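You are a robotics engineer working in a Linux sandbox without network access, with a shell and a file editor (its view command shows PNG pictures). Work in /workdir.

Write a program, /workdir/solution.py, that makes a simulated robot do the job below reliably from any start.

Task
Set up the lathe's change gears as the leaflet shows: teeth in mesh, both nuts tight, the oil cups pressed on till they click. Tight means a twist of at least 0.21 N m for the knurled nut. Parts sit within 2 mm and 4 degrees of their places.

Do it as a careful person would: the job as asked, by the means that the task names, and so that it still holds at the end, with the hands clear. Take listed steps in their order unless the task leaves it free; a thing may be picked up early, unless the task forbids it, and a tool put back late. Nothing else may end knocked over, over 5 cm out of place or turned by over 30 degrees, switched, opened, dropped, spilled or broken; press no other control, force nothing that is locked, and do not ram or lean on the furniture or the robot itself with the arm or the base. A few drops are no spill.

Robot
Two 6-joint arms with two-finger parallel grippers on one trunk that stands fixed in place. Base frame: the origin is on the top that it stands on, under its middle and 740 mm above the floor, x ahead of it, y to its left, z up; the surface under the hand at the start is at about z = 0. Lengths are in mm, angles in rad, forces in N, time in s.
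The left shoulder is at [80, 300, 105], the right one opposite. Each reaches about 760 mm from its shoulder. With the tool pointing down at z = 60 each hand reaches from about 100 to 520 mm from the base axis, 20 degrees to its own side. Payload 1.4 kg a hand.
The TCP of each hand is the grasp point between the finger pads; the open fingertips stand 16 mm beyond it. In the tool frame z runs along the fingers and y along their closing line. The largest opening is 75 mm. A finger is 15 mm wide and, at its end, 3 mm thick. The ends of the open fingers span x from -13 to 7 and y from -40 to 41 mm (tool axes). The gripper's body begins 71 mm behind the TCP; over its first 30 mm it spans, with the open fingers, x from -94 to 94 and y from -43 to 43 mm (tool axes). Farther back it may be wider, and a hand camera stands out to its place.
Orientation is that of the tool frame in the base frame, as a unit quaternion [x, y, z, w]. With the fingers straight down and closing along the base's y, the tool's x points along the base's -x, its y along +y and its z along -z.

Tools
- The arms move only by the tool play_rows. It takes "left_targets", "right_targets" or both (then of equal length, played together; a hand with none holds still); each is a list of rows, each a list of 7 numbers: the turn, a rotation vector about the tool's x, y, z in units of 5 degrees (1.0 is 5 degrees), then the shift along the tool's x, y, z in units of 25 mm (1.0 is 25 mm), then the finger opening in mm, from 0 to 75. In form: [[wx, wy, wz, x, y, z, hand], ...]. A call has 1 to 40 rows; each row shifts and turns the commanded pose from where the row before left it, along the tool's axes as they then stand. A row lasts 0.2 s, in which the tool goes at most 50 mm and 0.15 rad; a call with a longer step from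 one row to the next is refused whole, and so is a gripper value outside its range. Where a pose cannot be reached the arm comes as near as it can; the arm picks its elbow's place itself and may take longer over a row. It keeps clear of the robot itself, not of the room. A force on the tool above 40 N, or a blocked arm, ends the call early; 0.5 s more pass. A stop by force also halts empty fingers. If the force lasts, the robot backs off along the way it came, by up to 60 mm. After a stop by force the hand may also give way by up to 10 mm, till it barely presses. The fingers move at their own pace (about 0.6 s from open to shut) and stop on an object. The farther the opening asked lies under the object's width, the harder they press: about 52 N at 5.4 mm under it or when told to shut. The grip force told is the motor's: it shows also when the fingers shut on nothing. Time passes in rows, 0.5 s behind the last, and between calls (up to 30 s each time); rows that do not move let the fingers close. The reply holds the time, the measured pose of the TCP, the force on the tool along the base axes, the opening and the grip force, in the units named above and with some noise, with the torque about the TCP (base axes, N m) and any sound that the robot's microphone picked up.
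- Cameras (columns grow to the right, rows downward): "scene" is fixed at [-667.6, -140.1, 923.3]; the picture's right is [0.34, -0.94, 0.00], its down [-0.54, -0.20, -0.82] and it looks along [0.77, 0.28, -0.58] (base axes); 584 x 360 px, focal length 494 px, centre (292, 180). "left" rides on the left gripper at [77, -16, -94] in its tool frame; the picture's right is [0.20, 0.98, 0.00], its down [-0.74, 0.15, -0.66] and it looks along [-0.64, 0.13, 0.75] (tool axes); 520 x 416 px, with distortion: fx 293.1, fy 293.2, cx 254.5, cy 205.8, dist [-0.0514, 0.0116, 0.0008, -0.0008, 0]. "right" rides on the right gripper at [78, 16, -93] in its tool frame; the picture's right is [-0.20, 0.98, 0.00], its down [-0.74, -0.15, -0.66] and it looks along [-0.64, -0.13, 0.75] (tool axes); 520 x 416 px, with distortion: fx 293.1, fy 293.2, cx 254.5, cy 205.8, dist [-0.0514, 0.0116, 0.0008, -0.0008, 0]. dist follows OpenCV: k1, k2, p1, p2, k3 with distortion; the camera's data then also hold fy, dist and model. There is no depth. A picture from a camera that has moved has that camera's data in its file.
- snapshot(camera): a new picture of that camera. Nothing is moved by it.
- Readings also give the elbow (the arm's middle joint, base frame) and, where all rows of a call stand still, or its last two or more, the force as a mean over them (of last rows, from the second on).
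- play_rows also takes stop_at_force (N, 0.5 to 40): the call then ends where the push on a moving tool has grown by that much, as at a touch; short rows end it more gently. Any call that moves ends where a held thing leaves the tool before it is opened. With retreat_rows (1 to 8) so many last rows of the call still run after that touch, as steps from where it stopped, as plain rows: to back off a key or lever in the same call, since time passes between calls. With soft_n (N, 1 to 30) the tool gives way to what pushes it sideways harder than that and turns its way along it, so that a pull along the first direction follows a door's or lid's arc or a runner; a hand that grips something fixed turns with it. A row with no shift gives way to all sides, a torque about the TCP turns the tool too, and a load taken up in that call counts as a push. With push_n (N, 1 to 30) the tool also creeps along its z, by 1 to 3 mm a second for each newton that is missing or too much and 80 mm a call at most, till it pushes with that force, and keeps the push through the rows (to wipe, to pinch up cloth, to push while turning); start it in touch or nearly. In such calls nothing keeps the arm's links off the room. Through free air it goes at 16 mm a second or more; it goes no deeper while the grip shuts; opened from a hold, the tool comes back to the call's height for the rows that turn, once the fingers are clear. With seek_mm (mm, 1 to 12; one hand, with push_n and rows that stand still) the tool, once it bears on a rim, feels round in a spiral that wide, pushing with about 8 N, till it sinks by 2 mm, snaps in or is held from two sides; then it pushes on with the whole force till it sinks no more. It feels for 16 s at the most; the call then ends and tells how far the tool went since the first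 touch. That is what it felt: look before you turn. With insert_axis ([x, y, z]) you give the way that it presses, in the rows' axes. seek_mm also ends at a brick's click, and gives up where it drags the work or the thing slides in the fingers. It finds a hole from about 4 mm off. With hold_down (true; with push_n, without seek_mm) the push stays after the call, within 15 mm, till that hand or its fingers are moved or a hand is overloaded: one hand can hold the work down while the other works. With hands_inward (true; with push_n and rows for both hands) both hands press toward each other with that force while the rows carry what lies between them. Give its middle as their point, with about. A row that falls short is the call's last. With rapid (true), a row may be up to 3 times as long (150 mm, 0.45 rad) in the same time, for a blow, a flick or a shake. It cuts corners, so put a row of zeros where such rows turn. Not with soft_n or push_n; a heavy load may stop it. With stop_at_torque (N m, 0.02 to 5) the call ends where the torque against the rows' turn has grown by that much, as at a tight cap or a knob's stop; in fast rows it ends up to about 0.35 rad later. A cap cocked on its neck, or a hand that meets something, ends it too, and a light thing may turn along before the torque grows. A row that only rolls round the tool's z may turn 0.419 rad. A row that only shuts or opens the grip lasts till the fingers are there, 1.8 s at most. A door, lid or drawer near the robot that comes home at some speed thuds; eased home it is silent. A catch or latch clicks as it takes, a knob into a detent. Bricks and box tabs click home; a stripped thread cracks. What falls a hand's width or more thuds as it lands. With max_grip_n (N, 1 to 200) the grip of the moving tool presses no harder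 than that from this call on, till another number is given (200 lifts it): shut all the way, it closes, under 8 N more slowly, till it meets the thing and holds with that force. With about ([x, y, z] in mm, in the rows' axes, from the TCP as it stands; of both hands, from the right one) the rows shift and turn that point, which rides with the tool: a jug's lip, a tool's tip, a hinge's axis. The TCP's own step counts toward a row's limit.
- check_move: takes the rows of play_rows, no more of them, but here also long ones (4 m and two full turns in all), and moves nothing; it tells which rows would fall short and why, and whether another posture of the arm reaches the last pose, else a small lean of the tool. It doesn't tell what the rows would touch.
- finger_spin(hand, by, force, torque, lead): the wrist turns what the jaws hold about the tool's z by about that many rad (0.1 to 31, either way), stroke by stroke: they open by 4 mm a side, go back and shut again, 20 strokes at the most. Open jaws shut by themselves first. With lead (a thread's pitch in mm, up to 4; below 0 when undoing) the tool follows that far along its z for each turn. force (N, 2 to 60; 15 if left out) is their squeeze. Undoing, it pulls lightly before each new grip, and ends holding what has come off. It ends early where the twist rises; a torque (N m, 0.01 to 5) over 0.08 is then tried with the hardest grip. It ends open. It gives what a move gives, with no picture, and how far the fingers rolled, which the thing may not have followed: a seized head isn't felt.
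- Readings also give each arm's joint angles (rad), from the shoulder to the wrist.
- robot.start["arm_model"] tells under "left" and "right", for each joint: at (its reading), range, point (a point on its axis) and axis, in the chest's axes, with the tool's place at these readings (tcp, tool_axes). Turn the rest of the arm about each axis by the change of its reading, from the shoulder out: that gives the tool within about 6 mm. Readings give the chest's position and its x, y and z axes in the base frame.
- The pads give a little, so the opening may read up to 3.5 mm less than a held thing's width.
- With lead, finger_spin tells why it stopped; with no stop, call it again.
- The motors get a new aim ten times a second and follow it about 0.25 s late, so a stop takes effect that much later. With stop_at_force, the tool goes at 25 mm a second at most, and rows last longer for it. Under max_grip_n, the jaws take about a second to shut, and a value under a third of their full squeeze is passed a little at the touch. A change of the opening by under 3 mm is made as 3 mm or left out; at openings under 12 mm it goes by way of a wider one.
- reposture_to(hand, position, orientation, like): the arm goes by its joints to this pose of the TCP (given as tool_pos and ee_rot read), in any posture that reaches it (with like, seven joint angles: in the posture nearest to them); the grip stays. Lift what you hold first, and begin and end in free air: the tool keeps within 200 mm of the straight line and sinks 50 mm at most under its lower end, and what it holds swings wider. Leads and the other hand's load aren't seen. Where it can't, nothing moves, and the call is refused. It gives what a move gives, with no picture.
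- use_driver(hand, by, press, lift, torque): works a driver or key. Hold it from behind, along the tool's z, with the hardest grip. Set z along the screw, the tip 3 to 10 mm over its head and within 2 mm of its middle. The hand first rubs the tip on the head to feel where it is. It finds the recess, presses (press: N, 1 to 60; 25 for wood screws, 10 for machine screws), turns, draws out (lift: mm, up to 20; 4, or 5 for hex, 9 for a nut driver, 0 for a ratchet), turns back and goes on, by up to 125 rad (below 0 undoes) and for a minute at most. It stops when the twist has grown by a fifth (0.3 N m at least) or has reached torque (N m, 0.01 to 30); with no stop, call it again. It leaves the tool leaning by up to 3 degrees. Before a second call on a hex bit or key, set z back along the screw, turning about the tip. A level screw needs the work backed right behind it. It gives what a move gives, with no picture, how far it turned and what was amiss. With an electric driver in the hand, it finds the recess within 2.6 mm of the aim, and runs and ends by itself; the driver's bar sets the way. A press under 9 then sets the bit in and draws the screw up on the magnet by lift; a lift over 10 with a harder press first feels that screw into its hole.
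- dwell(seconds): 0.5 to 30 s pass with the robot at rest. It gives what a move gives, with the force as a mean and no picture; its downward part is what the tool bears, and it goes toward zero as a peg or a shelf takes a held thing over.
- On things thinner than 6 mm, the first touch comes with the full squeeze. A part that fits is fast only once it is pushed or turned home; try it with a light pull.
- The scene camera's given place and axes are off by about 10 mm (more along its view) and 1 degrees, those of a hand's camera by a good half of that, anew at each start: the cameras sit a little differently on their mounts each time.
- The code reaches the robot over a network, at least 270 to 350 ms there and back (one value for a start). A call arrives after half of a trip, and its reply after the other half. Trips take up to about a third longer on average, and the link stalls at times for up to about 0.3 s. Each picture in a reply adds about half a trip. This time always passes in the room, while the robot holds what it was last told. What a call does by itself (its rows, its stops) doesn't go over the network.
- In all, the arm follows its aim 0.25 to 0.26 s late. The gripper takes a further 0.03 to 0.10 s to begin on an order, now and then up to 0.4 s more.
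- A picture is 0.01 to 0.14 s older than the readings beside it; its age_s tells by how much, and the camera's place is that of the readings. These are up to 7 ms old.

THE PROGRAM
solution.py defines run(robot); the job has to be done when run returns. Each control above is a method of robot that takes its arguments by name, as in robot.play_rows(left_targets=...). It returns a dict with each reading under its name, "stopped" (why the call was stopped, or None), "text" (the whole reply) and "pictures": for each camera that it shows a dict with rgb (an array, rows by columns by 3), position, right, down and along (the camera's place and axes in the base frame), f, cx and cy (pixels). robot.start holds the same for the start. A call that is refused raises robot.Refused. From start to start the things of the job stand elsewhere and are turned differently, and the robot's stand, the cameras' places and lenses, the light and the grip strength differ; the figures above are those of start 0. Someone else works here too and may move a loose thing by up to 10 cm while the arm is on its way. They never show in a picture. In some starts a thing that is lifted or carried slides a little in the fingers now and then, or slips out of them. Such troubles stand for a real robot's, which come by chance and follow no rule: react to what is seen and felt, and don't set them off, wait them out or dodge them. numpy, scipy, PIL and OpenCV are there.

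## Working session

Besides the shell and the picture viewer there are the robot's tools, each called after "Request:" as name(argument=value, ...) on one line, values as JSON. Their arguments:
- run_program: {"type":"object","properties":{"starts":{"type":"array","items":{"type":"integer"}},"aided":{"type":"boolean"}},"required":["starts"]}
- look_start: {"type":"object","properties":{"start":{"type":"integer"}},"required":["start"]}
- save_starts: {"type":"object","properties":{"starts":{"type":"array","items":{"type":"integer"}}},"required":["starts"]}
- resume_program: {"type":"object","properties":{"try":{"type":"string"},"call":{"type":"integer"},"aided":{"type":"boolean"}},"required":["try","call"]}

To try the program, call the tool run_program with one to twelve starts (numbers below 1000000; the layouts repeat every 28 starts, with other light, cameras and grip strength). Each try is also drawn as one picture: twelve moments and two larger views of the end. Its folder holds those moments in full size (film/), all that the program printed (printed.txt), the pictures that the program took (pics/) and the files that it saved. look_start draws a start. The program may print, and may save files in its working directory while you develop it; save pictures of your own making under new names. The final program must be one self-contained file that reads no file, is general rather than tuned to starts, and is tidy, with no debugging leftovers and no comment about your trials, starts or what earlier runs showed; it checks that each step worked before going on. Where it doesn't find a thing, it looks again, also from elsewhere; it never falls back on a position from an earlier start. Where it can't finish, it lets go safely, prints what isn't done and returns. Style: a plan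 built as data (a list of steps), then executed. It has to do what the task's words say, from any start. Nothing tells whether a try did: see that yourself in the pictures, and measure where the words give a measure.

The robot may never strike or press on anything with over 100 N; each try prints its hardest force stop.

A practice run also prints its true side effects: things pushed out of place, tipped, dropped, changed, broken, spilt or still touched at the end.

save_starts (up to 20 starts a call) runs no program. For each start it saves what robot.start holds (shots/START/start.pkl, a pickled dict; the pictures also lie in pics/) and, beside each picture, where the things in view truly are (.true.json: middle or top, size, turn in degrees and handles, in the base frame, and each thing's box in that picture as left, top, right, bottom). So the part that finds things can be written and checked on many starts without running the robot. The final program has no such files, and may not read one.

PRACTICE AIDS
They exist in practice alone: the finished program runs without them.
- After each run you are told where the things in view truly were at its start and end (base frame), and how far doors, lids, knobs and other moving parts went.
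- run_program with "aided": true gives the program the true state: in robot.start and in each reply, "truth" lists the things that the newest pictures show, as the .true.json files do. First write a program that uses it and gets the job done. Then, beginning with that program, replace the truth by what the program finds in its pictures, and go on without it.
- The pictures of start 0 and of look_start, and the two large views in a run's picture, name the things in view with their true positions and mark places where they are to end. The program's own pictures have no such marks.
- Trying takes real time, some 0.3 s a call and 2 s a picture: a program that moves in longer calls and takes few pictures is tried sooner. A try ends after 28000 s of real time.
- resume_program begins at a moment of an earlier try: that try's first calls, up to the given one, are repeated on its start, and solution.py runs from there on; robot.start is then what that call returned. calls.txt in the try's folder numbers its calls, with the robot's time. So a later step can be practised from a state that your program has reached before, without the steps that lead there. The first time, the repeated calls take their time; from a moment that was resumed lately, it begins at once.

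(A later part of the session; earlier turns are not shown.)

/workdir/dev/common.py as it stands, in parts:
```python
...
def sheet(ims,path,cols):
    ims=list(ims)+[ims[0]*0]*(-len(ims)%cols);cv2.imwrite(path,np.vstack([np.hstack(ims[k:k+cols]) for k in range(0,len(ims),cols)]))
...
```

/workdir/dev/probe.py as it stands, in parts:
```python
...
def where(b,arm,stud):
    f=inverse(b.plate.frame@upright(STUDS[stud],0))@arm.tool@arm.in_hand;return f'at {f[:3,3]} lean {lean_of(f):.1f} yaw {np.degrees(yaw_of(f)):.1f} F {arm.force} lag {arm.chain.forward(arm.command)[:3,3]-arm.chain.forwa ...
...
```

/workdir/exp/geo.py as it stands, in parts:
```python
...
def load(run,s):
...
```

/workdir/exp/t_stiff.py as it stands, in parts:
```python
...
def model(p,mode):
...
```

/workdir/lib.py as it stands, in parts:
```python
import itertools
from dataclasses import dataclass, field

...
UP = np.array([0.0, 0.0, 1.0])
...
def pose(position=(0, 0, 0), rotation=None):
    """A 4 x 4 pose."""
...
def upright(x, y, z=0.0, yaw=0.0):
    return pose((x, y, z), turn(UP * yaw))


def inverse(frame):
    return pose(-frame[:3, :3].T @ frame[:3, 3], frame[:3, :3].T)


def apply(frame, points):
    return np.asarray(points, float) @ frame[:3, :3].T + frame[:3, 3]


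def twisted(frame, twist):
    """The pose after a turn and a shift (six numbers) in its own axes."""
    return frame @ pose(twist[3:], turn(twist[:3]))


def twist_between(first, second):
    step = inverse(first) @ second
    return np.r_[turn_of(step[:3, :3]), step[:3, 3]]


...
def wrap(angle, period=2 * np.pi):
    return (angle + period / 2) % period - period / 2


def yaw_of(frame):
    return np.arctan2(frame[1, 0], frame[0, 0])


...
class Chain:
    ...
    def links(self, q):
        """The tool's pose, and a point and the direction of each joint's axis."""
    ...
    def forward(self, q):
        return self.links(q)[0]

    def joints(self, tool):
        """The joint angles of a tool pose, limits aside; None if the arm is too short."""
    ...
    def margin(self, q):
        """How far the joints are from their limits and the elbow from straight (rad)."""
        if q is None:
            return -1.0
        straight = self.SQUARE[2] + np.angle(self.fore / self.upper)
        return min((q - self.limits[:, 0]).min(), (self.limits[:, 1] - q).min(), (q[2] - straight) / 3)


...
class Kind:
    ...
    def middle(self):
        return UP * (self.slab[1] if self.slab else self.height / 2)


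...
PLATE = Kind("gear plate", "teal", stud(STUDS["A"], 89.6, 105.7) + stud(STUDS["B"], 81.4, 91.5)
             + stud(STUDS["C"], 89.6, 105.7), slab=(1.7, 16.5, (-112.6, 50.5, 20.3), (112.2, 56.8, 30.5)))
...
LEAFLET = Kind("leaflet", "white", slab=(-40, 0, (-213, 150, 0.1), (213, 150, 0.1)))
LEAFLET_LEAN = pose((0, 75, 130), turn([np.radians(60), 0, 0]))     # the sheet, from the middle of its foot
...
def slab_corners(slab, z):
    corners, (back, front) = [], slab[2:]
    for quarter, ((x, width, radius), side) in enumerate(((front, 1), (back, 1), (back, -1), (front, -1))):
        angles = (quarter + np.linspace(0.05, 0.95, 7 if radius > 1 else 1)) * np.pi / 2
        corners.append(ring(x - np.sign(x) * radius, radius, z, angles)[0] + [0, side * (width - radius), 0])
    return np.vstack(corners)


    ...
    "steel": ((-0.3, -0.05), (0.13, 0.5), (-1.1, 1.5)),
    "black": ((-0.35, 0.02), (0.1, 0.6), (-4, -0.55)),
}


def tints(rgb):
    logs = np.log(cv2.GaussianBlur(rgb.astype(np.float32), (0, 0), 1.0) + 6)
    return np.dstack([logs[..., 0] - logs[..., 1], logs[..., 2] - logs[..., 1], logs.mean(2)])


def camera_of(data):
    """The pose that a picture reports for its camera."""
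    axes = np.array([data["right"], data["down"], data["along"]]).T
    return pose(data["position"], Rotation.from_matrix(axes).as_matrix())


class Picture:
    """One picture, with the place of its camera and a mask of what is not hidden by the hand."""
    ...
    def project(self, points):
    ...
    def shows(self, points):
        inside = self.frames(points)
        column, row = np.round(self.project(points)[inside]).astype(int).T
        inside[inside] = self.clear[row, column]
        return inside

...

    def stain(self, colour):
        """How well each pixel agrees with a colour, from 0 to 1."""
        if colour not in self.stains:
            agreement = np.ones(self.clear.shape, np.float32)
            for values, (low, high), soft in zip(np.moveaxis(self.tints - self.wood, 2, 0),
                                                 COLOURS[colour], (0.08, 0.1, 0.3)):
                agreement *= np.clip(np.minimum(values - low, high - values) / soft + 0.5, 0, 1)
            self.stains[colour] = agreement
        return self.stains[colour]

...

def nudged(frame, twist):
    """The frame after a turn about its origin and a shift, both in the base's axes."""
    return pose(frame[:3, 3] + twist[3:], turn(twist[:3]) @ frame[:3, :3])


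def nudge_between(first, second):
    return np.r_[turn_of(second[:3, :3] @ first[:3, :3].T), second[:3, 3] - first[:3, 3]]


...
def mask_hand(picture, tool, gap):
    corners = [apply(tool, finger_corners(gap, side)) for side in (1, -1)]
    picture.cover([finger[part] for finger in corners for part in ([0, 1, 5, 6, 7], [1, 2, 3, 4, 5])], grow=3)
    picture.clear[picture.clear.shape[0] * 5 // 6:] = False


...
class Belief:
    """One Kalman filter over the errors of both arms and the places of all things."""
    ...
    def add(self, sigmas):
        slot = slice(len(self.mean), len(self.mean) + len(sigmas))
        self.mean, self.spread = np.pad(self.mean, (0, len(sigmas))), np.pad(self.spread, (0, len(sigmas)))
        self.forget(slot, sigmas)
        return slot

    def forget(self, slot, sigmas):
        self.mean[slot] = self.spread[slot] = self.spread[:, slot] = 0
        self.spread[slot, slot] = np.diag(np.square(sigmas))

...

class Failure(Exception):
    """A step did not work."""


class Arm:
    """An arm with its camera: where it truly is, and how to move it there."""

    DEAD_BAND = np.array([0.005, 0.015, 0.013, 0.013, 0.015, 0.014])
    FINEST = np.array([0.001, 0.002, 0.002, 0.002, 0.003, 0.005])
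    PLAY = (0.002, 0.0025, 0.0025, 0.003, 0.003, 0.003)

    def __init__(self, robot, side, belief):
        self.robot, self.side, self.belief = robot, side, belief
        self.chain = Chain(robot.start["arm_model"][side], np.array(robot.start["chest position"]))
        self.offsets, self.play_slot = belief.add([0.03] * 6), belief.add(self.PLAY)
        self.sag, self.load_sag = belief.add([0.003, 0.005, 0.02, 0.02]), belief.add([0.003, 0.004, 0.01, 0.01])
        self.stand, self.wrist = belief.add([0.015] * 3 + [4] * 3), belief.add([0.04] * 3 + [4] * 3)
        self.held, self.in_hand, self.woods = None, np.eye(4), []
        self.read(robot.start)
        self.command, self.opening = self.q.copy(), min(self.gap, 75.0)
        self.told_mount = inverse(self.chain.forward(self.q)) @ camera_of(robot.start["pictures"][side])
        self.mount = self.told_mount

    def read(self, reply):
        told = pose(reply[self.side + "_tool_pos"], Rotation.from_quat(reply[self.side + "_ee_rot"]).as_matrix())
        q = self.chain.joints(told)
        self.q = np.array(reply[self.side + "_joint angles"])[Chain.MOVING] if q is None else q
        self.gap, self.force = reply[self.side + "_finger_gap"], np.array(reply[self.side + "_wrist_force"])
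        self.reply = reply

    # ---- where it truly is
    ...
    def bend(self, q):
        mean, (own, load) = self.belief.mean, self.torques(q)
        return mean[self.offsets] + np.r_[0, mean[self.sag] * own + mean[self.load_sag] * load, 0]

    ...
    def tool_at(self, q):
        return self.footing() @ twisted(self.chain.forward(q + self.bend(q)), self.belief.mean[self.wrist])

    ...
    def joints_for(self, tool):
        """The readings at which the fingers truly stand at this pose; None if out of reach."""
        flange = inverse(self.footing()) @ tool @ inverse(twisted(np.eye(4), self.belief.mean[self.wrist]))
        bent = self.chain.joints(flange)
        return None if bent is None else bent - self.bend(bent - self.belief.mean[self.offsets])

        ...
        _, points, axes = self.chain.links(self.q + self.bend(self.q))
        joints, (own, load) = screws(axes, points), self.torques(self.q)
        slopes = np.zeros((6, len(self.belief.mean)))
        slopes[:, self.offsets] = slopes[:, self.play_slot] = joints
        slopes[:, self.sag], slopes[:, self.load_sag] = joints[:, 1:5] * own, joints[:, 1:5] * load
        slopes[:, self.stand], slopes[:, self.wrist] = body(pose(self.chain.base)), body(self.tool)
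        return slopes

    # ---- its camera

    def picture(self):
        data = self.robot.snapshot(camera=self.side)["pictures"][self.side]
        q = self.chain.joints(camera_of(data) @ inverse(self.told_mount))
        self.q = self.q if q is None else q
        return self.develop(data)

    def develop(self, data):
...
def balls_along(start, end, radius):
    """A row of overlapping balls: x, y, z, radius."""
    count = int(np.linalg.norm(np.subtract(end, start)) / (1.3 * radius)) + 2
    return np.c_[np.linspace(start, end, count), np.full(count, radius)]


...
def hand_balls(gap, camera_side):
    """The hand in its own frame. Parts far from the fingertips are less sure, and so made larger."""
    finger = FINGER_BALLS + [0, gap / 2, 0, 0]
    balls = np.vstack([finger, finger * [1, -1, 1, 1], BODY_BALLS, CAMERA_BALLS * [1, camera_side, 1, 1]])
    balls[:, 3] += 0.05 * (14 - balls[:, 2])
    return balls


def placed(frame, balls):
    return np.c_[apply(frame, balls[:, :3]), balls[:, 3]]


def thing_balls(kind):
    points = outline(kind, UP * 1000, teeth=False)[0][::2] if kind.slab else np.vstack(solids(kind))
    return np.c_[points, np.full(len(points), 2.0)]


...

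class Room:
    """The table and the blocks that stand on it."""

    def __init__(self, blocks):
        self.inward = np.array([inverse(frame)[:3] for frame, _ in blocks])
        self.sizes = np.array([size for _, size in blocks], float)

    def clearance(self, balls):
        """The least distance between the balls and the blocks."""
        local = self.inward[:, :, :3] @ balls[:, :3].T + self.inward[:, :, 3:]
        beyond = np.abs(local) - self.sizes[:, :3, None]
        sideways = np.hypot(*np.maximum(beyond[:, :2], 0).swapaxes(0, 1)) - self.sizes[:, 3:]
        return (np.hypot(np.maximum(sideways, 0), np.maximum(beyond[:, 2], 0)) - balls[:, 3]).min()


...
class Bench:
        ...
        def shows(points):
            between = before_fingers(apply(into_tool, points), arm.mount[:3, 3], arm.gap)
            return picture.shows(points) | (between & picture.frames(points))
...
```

```bash
cd /workdir
python - <<'E'
p='src/05_arm.py';s=open(p).read()
s=s.replace('''    PLAY = (0.002, 0.0025, 0.0025, 0.003, 0.003, 0.003)
''','''    PLAY = (0.002, 0.0025, 0.0025, 0.003, 0.003, 0.003)
    STIFFNESS = np.array([85, 85, 85, 42, 13, 15])      # N m / rad
''')
s=s.replace('''class Failure(Exception):
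    """A step did not work."""
''','''class Failure(Exception):
    """A step did not work."""


class Stopped(Failure):
    """The robot ended a move early."""
''')
s=s.replace('''        self.command, self.opening = self.q.copy(), min(self.gap, 75.0)
        self.told_mount = inverse(self.chain.forward(self.q)) @ camera_of(robot.start["pictures"][side])
        self.mount = self.told_mount
''','''        self.command, self.push, self.opening = self.q.copy(), 0.0, min(self.gap, 75.0)
        self.told_mount = inverse(self.chain.forward(self.q)) @ camera_of(robot.start["pictures"][side])
        self.mount, self.practised, self.heard = self.told_mount, False, ""
''')
s=s.replace('''        self.gap, self.force = reply[self.side + "_finger_gap"], np.array(reply[self.side + "_wrist_force"])
        self.reply = reply
''','''        self.gap, self.reply = reply[self.side + "_finger_gap"], reply
''')
a=s.index('    # ---- its camera');
s=s[:a]+'''    def balls(self, q, gap, loaded=True):
        """The hand, what it holds and the forearm, at these readings."""
        tool, points, axes = self.chain.links(q + self.bend(q))
        footing = self.footing()
        tool, points = footing @ twisted(tool, self.belief.mean[self.wrist]), apply(footing, points)
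        parts = [placed(tool, hand_balls(gap, np.sign(self.mount[1, 3]))), balls_along(points[2], points[3], 45),
                 np.r_[points[4], 50][None]]
        if self.held and loaded:
            parts.append(placed(tool @ self.in_hand, thing_balls(self.held.kind)))
        return np.vstack(parts)

    def blocks(self):
        """The whole arm as it stands, as something to keep away from."""
        tool, points, _ = self.chain.links(self.q)
        rods = [(points[1], points[2], 45), (points[2], points[3], 45), (points[4], apply(tool, (-44, 0, -60)), 60),
                apply(tool, [(-20, 0, -70), (0, 0, 5)]).tolist() + [45], apply(tool, [(0, 0, -120), (85, 0, -105)]).tolist() + [40]]
        return [rod(*each) for each in rods]

    def bearing(self, point):
        """The direction in which a point lies from the arm's base."""
        return np.arctan2(point[1] - self.chain.base[1], point[0] - self.chain.base[0])

    def distance(self, point):
        return np.linalg.norm(point[:2] - self.chain.base[:2])

    # ---- its camera

    def find_mount(self, data):
        """Learns from the fingers in a picture how the camera sits; tells whether they showed well."""
        mount, quality = find_mount(Picture(data, self.told_mount), self.gap)
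        if quality > 0.5:
            self.mount = mount
        return quality > 0.5

    def snapshot(self):
        data = self.robot.snapshot(camera=self.side)["pictures"][self.side]
        q = self.chain.joints(camera_of(data) @ inverse(self.told_mount))
        self.q = self.q if q is None else q
        return data

    def develop(self, data):
        picture = Picture(data, self.tool @ self.mount)
        mask_hand(picture, self.tool, self.gap)
        return picture

    # ---- moving

    def row(self, twist):
        return [float(value) for value in np.r_[twist[:3] / np.radians(5), twist[3:] / 25, self.opening]]

    def play(self, path, **options):
        """Commands one row for each set of joint angles."""
        for first in range(0, len(path), 40):
            tools = [self.chain.forward(q) for q in [self.command, *path[first:first + 40]]]
            rows = [self.row(twist_between(a, b)) for a, b in zip(tools, tools[1:])]
            self.read(self.robot.play_rows(**{self.side + "_targets": rows}, **options))
            self.belief.forget(self.play_slot, self.PLAY)
            self.command = np.array(path[first:first + 40][-1])
            self.heard += "".join(line for line in self.reply["text"].splitlines() if line.startswith("heard"))
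            if self.reply["stopped"]:
                self.command, self.push = self.q.copy(), 0.0
                raise Stopped(self.reply["stopped"])

    def give(self, q, push):
        """How far the soft joints must be sent beyond q to bear the load and to push down (N)."""
        tool, points, axes = self.chain.links(q)
        weight = 9.8 * self.held.kind.mass if self.held else 0.0
        return np.cross(axes, tool[:3, 3] - points) @ UP * (weight - push) / 1000 / self.STIFFNESS

    def steps(self, stations, pace):
        """Rows' worth of joint angles from the command through the stations, at most pace mm each."""
        path = []
        for start, end in zip([self.command, *stations], stations):
            tools = [self.chain.forward(start + (end - start) * share) for share in np.linspace(0, 1, 5)]
            twists = np.array([twist_between(a, b) for a, b in zip(tools, tools[1:])]) * 4
            count = int(max(np.linalg.norm(twists[:, 3:], axis=1).max() / pace,
                            np.linalg.norm(twists[:, :3], axis=1).max() / min(0.14, pace / 120))) + 1
            path += [start + (end - start) * (k + 1) / count for k in range(count)]
        return path

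    def go(self, stations, pace=30.0, push=0.0, free=True, **options):
        """Moves through sets of joint angles, leading each joint by its friction.

        In free air the command cannot lie far from the readings, and is corrected if it seems to.
        """
        slack = self.command - self.q - self.give(self.q, self.push)
        if free:
            self.command += np.clip(slack, -1.3 * self.DEAD_BAND, 1.3 * self.DEAD_BAND) - slack
        lead, aims = np.clip(slack, -0.85 * self.DEAD_BAND, 0.85 * self.DEAD_BAND), []
        for start, end in zip([self.q, *stations], stations):
            lead = np.where(np.abs(end - start) > self.FINEST, np.sign(end - start) * 0.85 * self.DEAD_BAND, lead)
            aims.append(end + lead + self.give(end, push))
        self.push = push
        self.play(self.steps(aims, pace), **options)

    def within_reach(self, tool, margin=0.03):
        """The readings for a pose, or None if it is too near the arm's limits."""
        q = self.joints_for(tool)
        return q if self.chain.margin(q) >= margin else None

    def reach(self, tool):
        q = self.within_reach(tool, 0.0)
        if q is None:
            raise Failure(f"the {self.side} hand cannot reach {np.round(tool[:3, 3])}")
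        return q

    def line(self, end, start=None):
        """Joint angles along a straight line of the hand."""
        start = self.tool if start is None else start
        twist = nudge_between(start, end)
        count = int(max(np.linalg.norm(twist[3:]) / 25, np.linalg.norm(twist[:3]) / 0.2)) + 1
        return [self.reach(nudged(start, twist * (k + 1) / count)) for k in range(count)]

    def settle(self, tool, within=1.0, tries=5):
        """Nudges the hand until it stands at a pose; returns what is left, in mm."""
        for attempt in range(tries + 1):
            miss = nudge_between(self.tool_at(self.q), tool)
            left = np.linalg.norm(miss * [30, 30, 15, 1, 1, 0.5])
            if left < within * (1 + 0.15 * attempt) or attempt == tries:
                return left
            self.go([self.reach(tool)], pace=6.0)

    def grip(self, opening, **options):
        self.opening = float(np.clip(opening, 0, 75))
        self.play([self.command], **options)
'''
open(p,'w').write(s)
p='src/06_room.py';s=open(p).read()
s=s.replace('''class Room:''','''def rod(start, end, radius):
    """A round block from one point to another."""
    way = np.subtract(end, start)
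    axes = Rotation.align_vectors([way], [UP])[0].as_matrix()
    return pose(np.add(start, end) / 2, axes), (0, 0, np.linalg.norm(way) / 2 + radius / 3, radius)


class Room:''').replace('"""The table and the blocks that stand on it."""','"""Blocks to keep away from."""')
s=s.replace("def thing_balls(kind):","@functools.cache\ndef thing_balls(kind):")
open(p,'w').write(s)
p='src/01_math.py';s=open(p).read()
s=s.replace("import itertools\n","import functools\nimport itertools\n")
open(p,'w').write(s)
E
mv src/06_room.py src/04_room.py; mv src/05_arm.py src/06_arm.py; mv src/04_belief.py src/05_belief.py
python - <<'E'
p='/workdir/src/03_picture.py';s=open(p).read()
s=s.replace('''    "black": ((-0.35, 0.02), (0.1, 0.6), (-4, -0.55)),
''','''    "black": ((-0.35, 0.02), (0.1, 0.6), (-4, -0.55)),
    "white": ((-0.25, -0.04), (0.12, 0.5), (0.05, 2)),
''')
s=s.replace('''    def stain(self, colour):''','''    def cover_balls(self, balls):
        mask, depths = np.zeros(self.clear.shape, np.uint8), self.depth(balls[:, :3])
        for pixel, depth, radius in zip(self.project(balls[:, :3]), depths, balls[:, 3]):
            if depth > 1.5 * radius:
                cv2.circle(mask, np.round(pixel).astype(int).tolist(), int(self.focal[0] * radius / depth), 1, -1)
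        self.clear &= mask == 0

    def wood_tint(self):
        """The middle tint of what looks like the wooden top; None if little does."""
        tint = self.tints[::4, ::4][self.clear[::4, ::4]]
        wooden = (tint[:, 0] > 0.02) & (tint[:, 0] < 0.3) & (tint[:, 1] < -0.1) & (tint[:, 1] > -0.5)
        return np.median(tint[wooden], axis=0) if wooden.mean() > 0.15 else None

    def stain(self, colour):''')
s=s.replace('''def nudged(frame, twist):''','''def vote(pictures, colour, inside, outside, middle, reach):
    """Places a large thing on the table so that its inside points have its colour and its outside points not.

    Returns the best frame within reach of the middle, and its score.
    """
    points = np.vstack([inside, outside])
    gain = np.r_[np.full(len(inside), 1 / len(inside)), np.full(len(outside), -1 / len(outside))]
    floor = np.r_[np.full(len(inside), 0.3), np.zeros(len(outside))]
    random = np.random.default_rng(0)
    guesses = np.r_[middle[:2], 0] + random.uniform(-1, 1, (3000, 3)) * [reach, reach, np.pi]
    for step in (30, 15, 8, 4, 2):
        flat = (points[:, 0] + 1j * points[:, 1]) * np.exp(1j * guesses[:, 2:]) + guesses[:, :1] + 1j * guesses[:, 1:2]
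        places = np.c_[flat.real.ravel(), flat.imag.ravel(), np.tile(points[:, 2], len(guesses))]
        scores = np.zeros(len(guesses))
        for picture in pictures:
            shown, values = picture.shows(places), np.zeros(len(places))
            column, row = np.round(picture.project(places[shown])).astype(int).T
            values[shown] = picture.stain(colour)[row, column]
            scores += ((values.reshape(flat.shape) - floor) * shown.reshape(flat.shape)) @ gain
        best = guesses[np.argsort(-scores)[:25]]
        guesses = np.vstack([best] + [best + random.normal(size=best.shape) * [step, step, step / 150] for _ in range(16)])
    return upright(*best[0, :2], 0, best[0, 2]), scores.max()


def grid(xs, ys, z):
    return np.array([(x, y, z) for x in xs for y in ys], float)


def vote_plate(pictures, middle, reach):
    inside = grid(np.linspace(-95, 95, 7), (-40, -20, 20, 40), 16.5)
    outside = np.vstack([grid(np.linspace(-95, 95, 7), (-72, 72), 8), grid((-130, 130), (-35, 0, 35), 8)])
    return vote(pictures, "teal", inside, outside, middle, reach)


def vote_leaflet(pictures, middle, reach):
    inside = apply(LEAFLET_LEAN, grid(np.linspace(-200, 200, 9), (-140, -90, -30, 40), 0))
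    outside = np.vstack([apply(LEAFLET_LEAN, grid((-235, 235), (-140, -110, -80), 0)),
                         grid(np.linspace(-200, 200, 9), (-15, -40), 0)])
    return vote(pictures, "white", inside, outside, middle, reach)


def nudged(frame, twist):''')
open(p,'w').write(s)
E
cd /workdir && python build.py && cat > exp/t_vote.py <<'E'
import sys;sys.path.insert(0,'/workdir')
from lib import *
exec(open('dev/common.py').read())
A=pickle.load(open('allt.pkl','rb'))
class R: pass
ims=[]
for n in list(range(32))+[56,57]:
    r=R();r.start=s=pickle.load(open(f'shots/{n}/start.pkl','rb'));bel=Belief();arms=[Arm(r,k,bel) for k in('left','right')]
    t0=time.time();mq=[a.find_mount(s['pictures'][a.side]) for a in arms]
    sc=Picture(s['pictures']['scene'],camera_of(s['pictures']['scene']))
    for a in arms:
        P=a.chain.links(a.q)[1];sc.cover_balls(np.vstack([a.balls(a.q,75),balls_along(P[1],P[2],45),balls_along(P[0]*[1,1,0],P[1],50)])+[0,0,0,10])
    pics=[sc]+[a.develop(s['pictures'][a.side]) for a in arms]
    for p in pics: w=p.wood_tint();p.wood=np.array([.12,-.24,4.9]) if w is None else w
    f,v=vote_plate(pics,np.array([300,0]),400);t=[t for t in A[n%28].values() if t['name']=='gear plate'][0]
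    g,w=vote_leaflet(pics[:1],f[:3,3],400)
    print(n,mq,'plate',f[:2,3]-t['centre'][:2],round(wrap(np.degrees(yaw_of(f))-t['yaw'],180)),round(v,2),'leaf',(inverse(upright(*t['centre'][:2],0,np.radians(t['yaw'])))@g)[:2,3],round(wrap(np.degrees(yaw_of(g))-t['yaw'],360)),round(w,2),sc.wood.round(2).tolist(),round(time.time()-t0,1))
    im=sc.rgb[:,:,::-1].copy();im[~sc.clear]//=2
    for k,fr in((PLATE,f),(LEAFLET,g@LEAFLET_LEAN)): cv2.polylines(im,[np.round(sc.project(apply(fr,slab_corners(k.slab,k.slab[1])))).astype(np.int32)],True,(0,0,255),1)
    ims.append(cv2.resize(im,None,fx=.5,fy=.5,interpolation=cv2.INTER_AREA))
sheet(ims[:30],'view/a.png',5)
E
python exp/t_vote.py
```

```text
990 lines
0 [np.True_, np.True_] plate [-9.6  7.1] -4 0.5 leaf [-60.3 176.7] 4 0.49 [0.14000000059604645, -0.2800000011920929, 5.0] 0.3
1 [np.True_, np.True_] plate [ 0.5 11.3] 1 0.59 leaf [-177.1  367.3] -104 0.45 [0.05999999865889549, -0.2199999988079071, 5.019999980926514] 0.3
2 [np.True_, np.True_] plate [-8.2 -3.6] 2 0.84 leaf [-142.8  211. ] -8 0.46 [0.14000000059604645, -0.27000001072883606, 4.929999828338623] 0.3
3 [np.True_, np.True_] plate [-12.2 -13.9] -4 0.68 leaf [107.9 194.5] -2 0.47 [0.11999999731779099, -0.25, 4.860000133514404] 0.3
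4 [np.True_, np.True_] plate [-391.9 -522.8] 70 0.0 leaf [ 62.3 203.4] 5 0.34 [0.14000000059604645, -0.23999999463558197, 5.059999942779541] 0.2
5 [np.True_, np.True_] plate [-5.7  0.5] -4 0.52 leaf [  7.5 192.3] -2 0.5 [0.12999999523162842, -0.25999999046325684, 4.739999771118164] 0.2
6 [np.True_, np.True_] plate [ 6.5 -3.4] 3 0.92 leaf [ 13.  482.2] 117 0.46 [0.15000000596046448, -0.3400000035762787, 4.760000228881836] 0.3
7 [np.True_, np.True_] plate [-5.8  9.7] -6 0.74 leaf [ 40.3 198.2] 1 0.53 [0.10999999940395355, -0.25, 5.03000020980835] 0.3
8 [np.True_, np.True_] plate [-13.6  -2.8] -2 0.8 leaf [ 38.8 433.2] 115 0.46 [0.10000000149011612, -0.25, 4.960000038146973] 0.3
9 [np.True_, np.True_] plate [11.8 -6.9] -3 0.82 leaf [ 47.3 446.8] -126 0.52 [0.10999999940395355, -0.25, 5.039999961853027] 0.3
10 [np.True_, np.True_] plate [ -7.  -15.6] 2 0.56 leaf [ 43.9 222.3] -2 0.53 [0.15000000596046448, -0.3199999928474426, 4.869999885559082] 0.3
11 [np.True_, np.True_] plate [ -4.3 -14.8] 5 0.62 leaf [ 245.1 -367. ] -168 0.51 [0.15000000596046448, -0.25999999046325684, 4.71999979019165] 0.3
12 [np.True_, np.True_] plate [-23.2  15.8] -1 0.53 leaf [-139.7  292.3] -118 0.37 [0.12999999523162842, -0.2800000011920929, 4.920000076293945] 0.3
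13 [np.True_, np.True_] plate [-11.3 -14.8] -2 0.75 leaf [ 39.  435.3] -120 0.53 [0.12999999523162842, -0.25999999046325684, 4.710000038146973] 0.2
14 [np.True_, np.True_] plate [-24.4  26.6] -3 0.57 leaf [-54.8 182.9] 21 0.53 [0.07000000029802322, -0.1899999976158142, 4.840000152587891] 0.2
15 [np.True_, np.True_] plate [-20.8 -12.7] 2 0.79 leaf [ 42.6 437.9] 141 0.44 [0.11999999731779099, -0.23999999463558197, 4.96999979019165] 0.2
16 [np.True_, np.True_] plate [3.1 4.4] 0 0.63 leaf [ 71.3 420.3] 133 0.42 [0.12999999523162842, -0.28999999165534973, 4.920000076293945] 0.3
17 [np.True_, np.True_] plate [1.4 5.8] -2 0.65 leaf [-22.5 521.1] 109 0.47 [0.09000000357627869, -0.23999999463558197, 4.960000038146973] 0.2
18 [np.True_, np.True_] plate [-24.5 -31. ] -1 0.85 leaf [ 74.  223.5] 0 0.53 [0.10000000149011612, -0.2800000011920929, 5.050000190734863] 0.2
19 [np.True_, np.True_] plate [ -5.5 -12.4] 0 0.63 leaf [-69.3 404.6] -111 0.48 [0.12999999523162842, -0.25, 4.679999828338623] 0.2
20 [np.True_, np.True_] plate [8.3 8. ] -3 0.57 leaf [287.3 154.8] -73 0.37 [0.17000000178813934, -0.2800000011920929, 4.929999828338623] 0.2
21 [np.True_, np.True_] plate [-5.  12.4] 3 0.56 leaf [-289.   195.1] -29 0.47 [0.10999999940395355, -0.27000001072883606, 5.059999942779541] 0.3
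22 [np.True_, np.True_] plate [24.7  6.5] 1 0.65 leaf [-17.4 261.4] -26 0.47 [0.14000000059604645, -0.27000001072883606, 4.860000133514404] 0.3
23 [np.True_, np.True_] plate [ 3.  -9.7] -2 0.89 leaf [-100.3  489.5] 133 0.48 [0.11999999731779099, -0.25, 5.210000038146973] 0.3
24 [np.True_, np.True_] plate [16.1 -7.4] 1 0.61 leaf [-13.9 264.2] 9 0.53 [0.11999999731779099, -0.27000001072883606, 4.650000095367432] 0.3
25 [np.True_, np.True_] plate [3.5 7.3] 2 0.85 leaf [143.4 357.5] 106 0.43 [0.14000000059604645, -0.2800000011920929, 4.929999828338623] 0.3
26 [np.True_, np.True_] plate [-6.  -5.2] 3 0.86 leaf [-41.7 225.7] -1 0.5 [0.15000000596046448, -0.3100000023841858, 4.599999904632568] 0.2
27 [np.True_, np.True_] plate [20.5 12.3] -2 0.5 leaf [  10.5 -410.2] -160 0.45 [0.11999999731779099, -0.1899999976158142, 4.860000133514404] 0.3
28 [np.True_, np.True_] plate [13.8  4.7] -4 0.54 leaf [-114.4  448.9] -119 0.47 [0.12999999523162842, -0.27000001072883606, 4.920000076293945] 0.2
29 [np.True_, np.True_] plate [-0.5 11.4] 3 0.98 leaf [-264.  276.] -54 0.39 [0.11999999731779099, -0.25999999046325684, 4.75] 0.2
30 [np.True_, np.True_] plate [ 4.6 -0.6] 2 0.77 leaf [-287.   223.4] -35 0.46 [0.14000000059604645, -0.25, 4.989999771118164] 0.2
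31 [np.True_, np.True_] plate [-46.1 -27.7] -2 0.83 leaf [141.9 161. ] 0 0.49 [0.17000000178813934, -0.30000001192092896, 4.760000228881836] 0.2
56 [np.True_, np.True_] plate [-9.2 -7.3] -3 0.9 leaf [-27.7 458.7] 125 0.45 [0.10000000149011612, -0.23999999463558197, 4.869999885559082] 0.3
57 [np.True_, np.True_] plate [ 1.5 13.3] 1 0.96 leaf [104.5 348.6] 90 0.39 [0.14000000059604645, -0.25999999046325684, 5.039999961853027] 0.2
```

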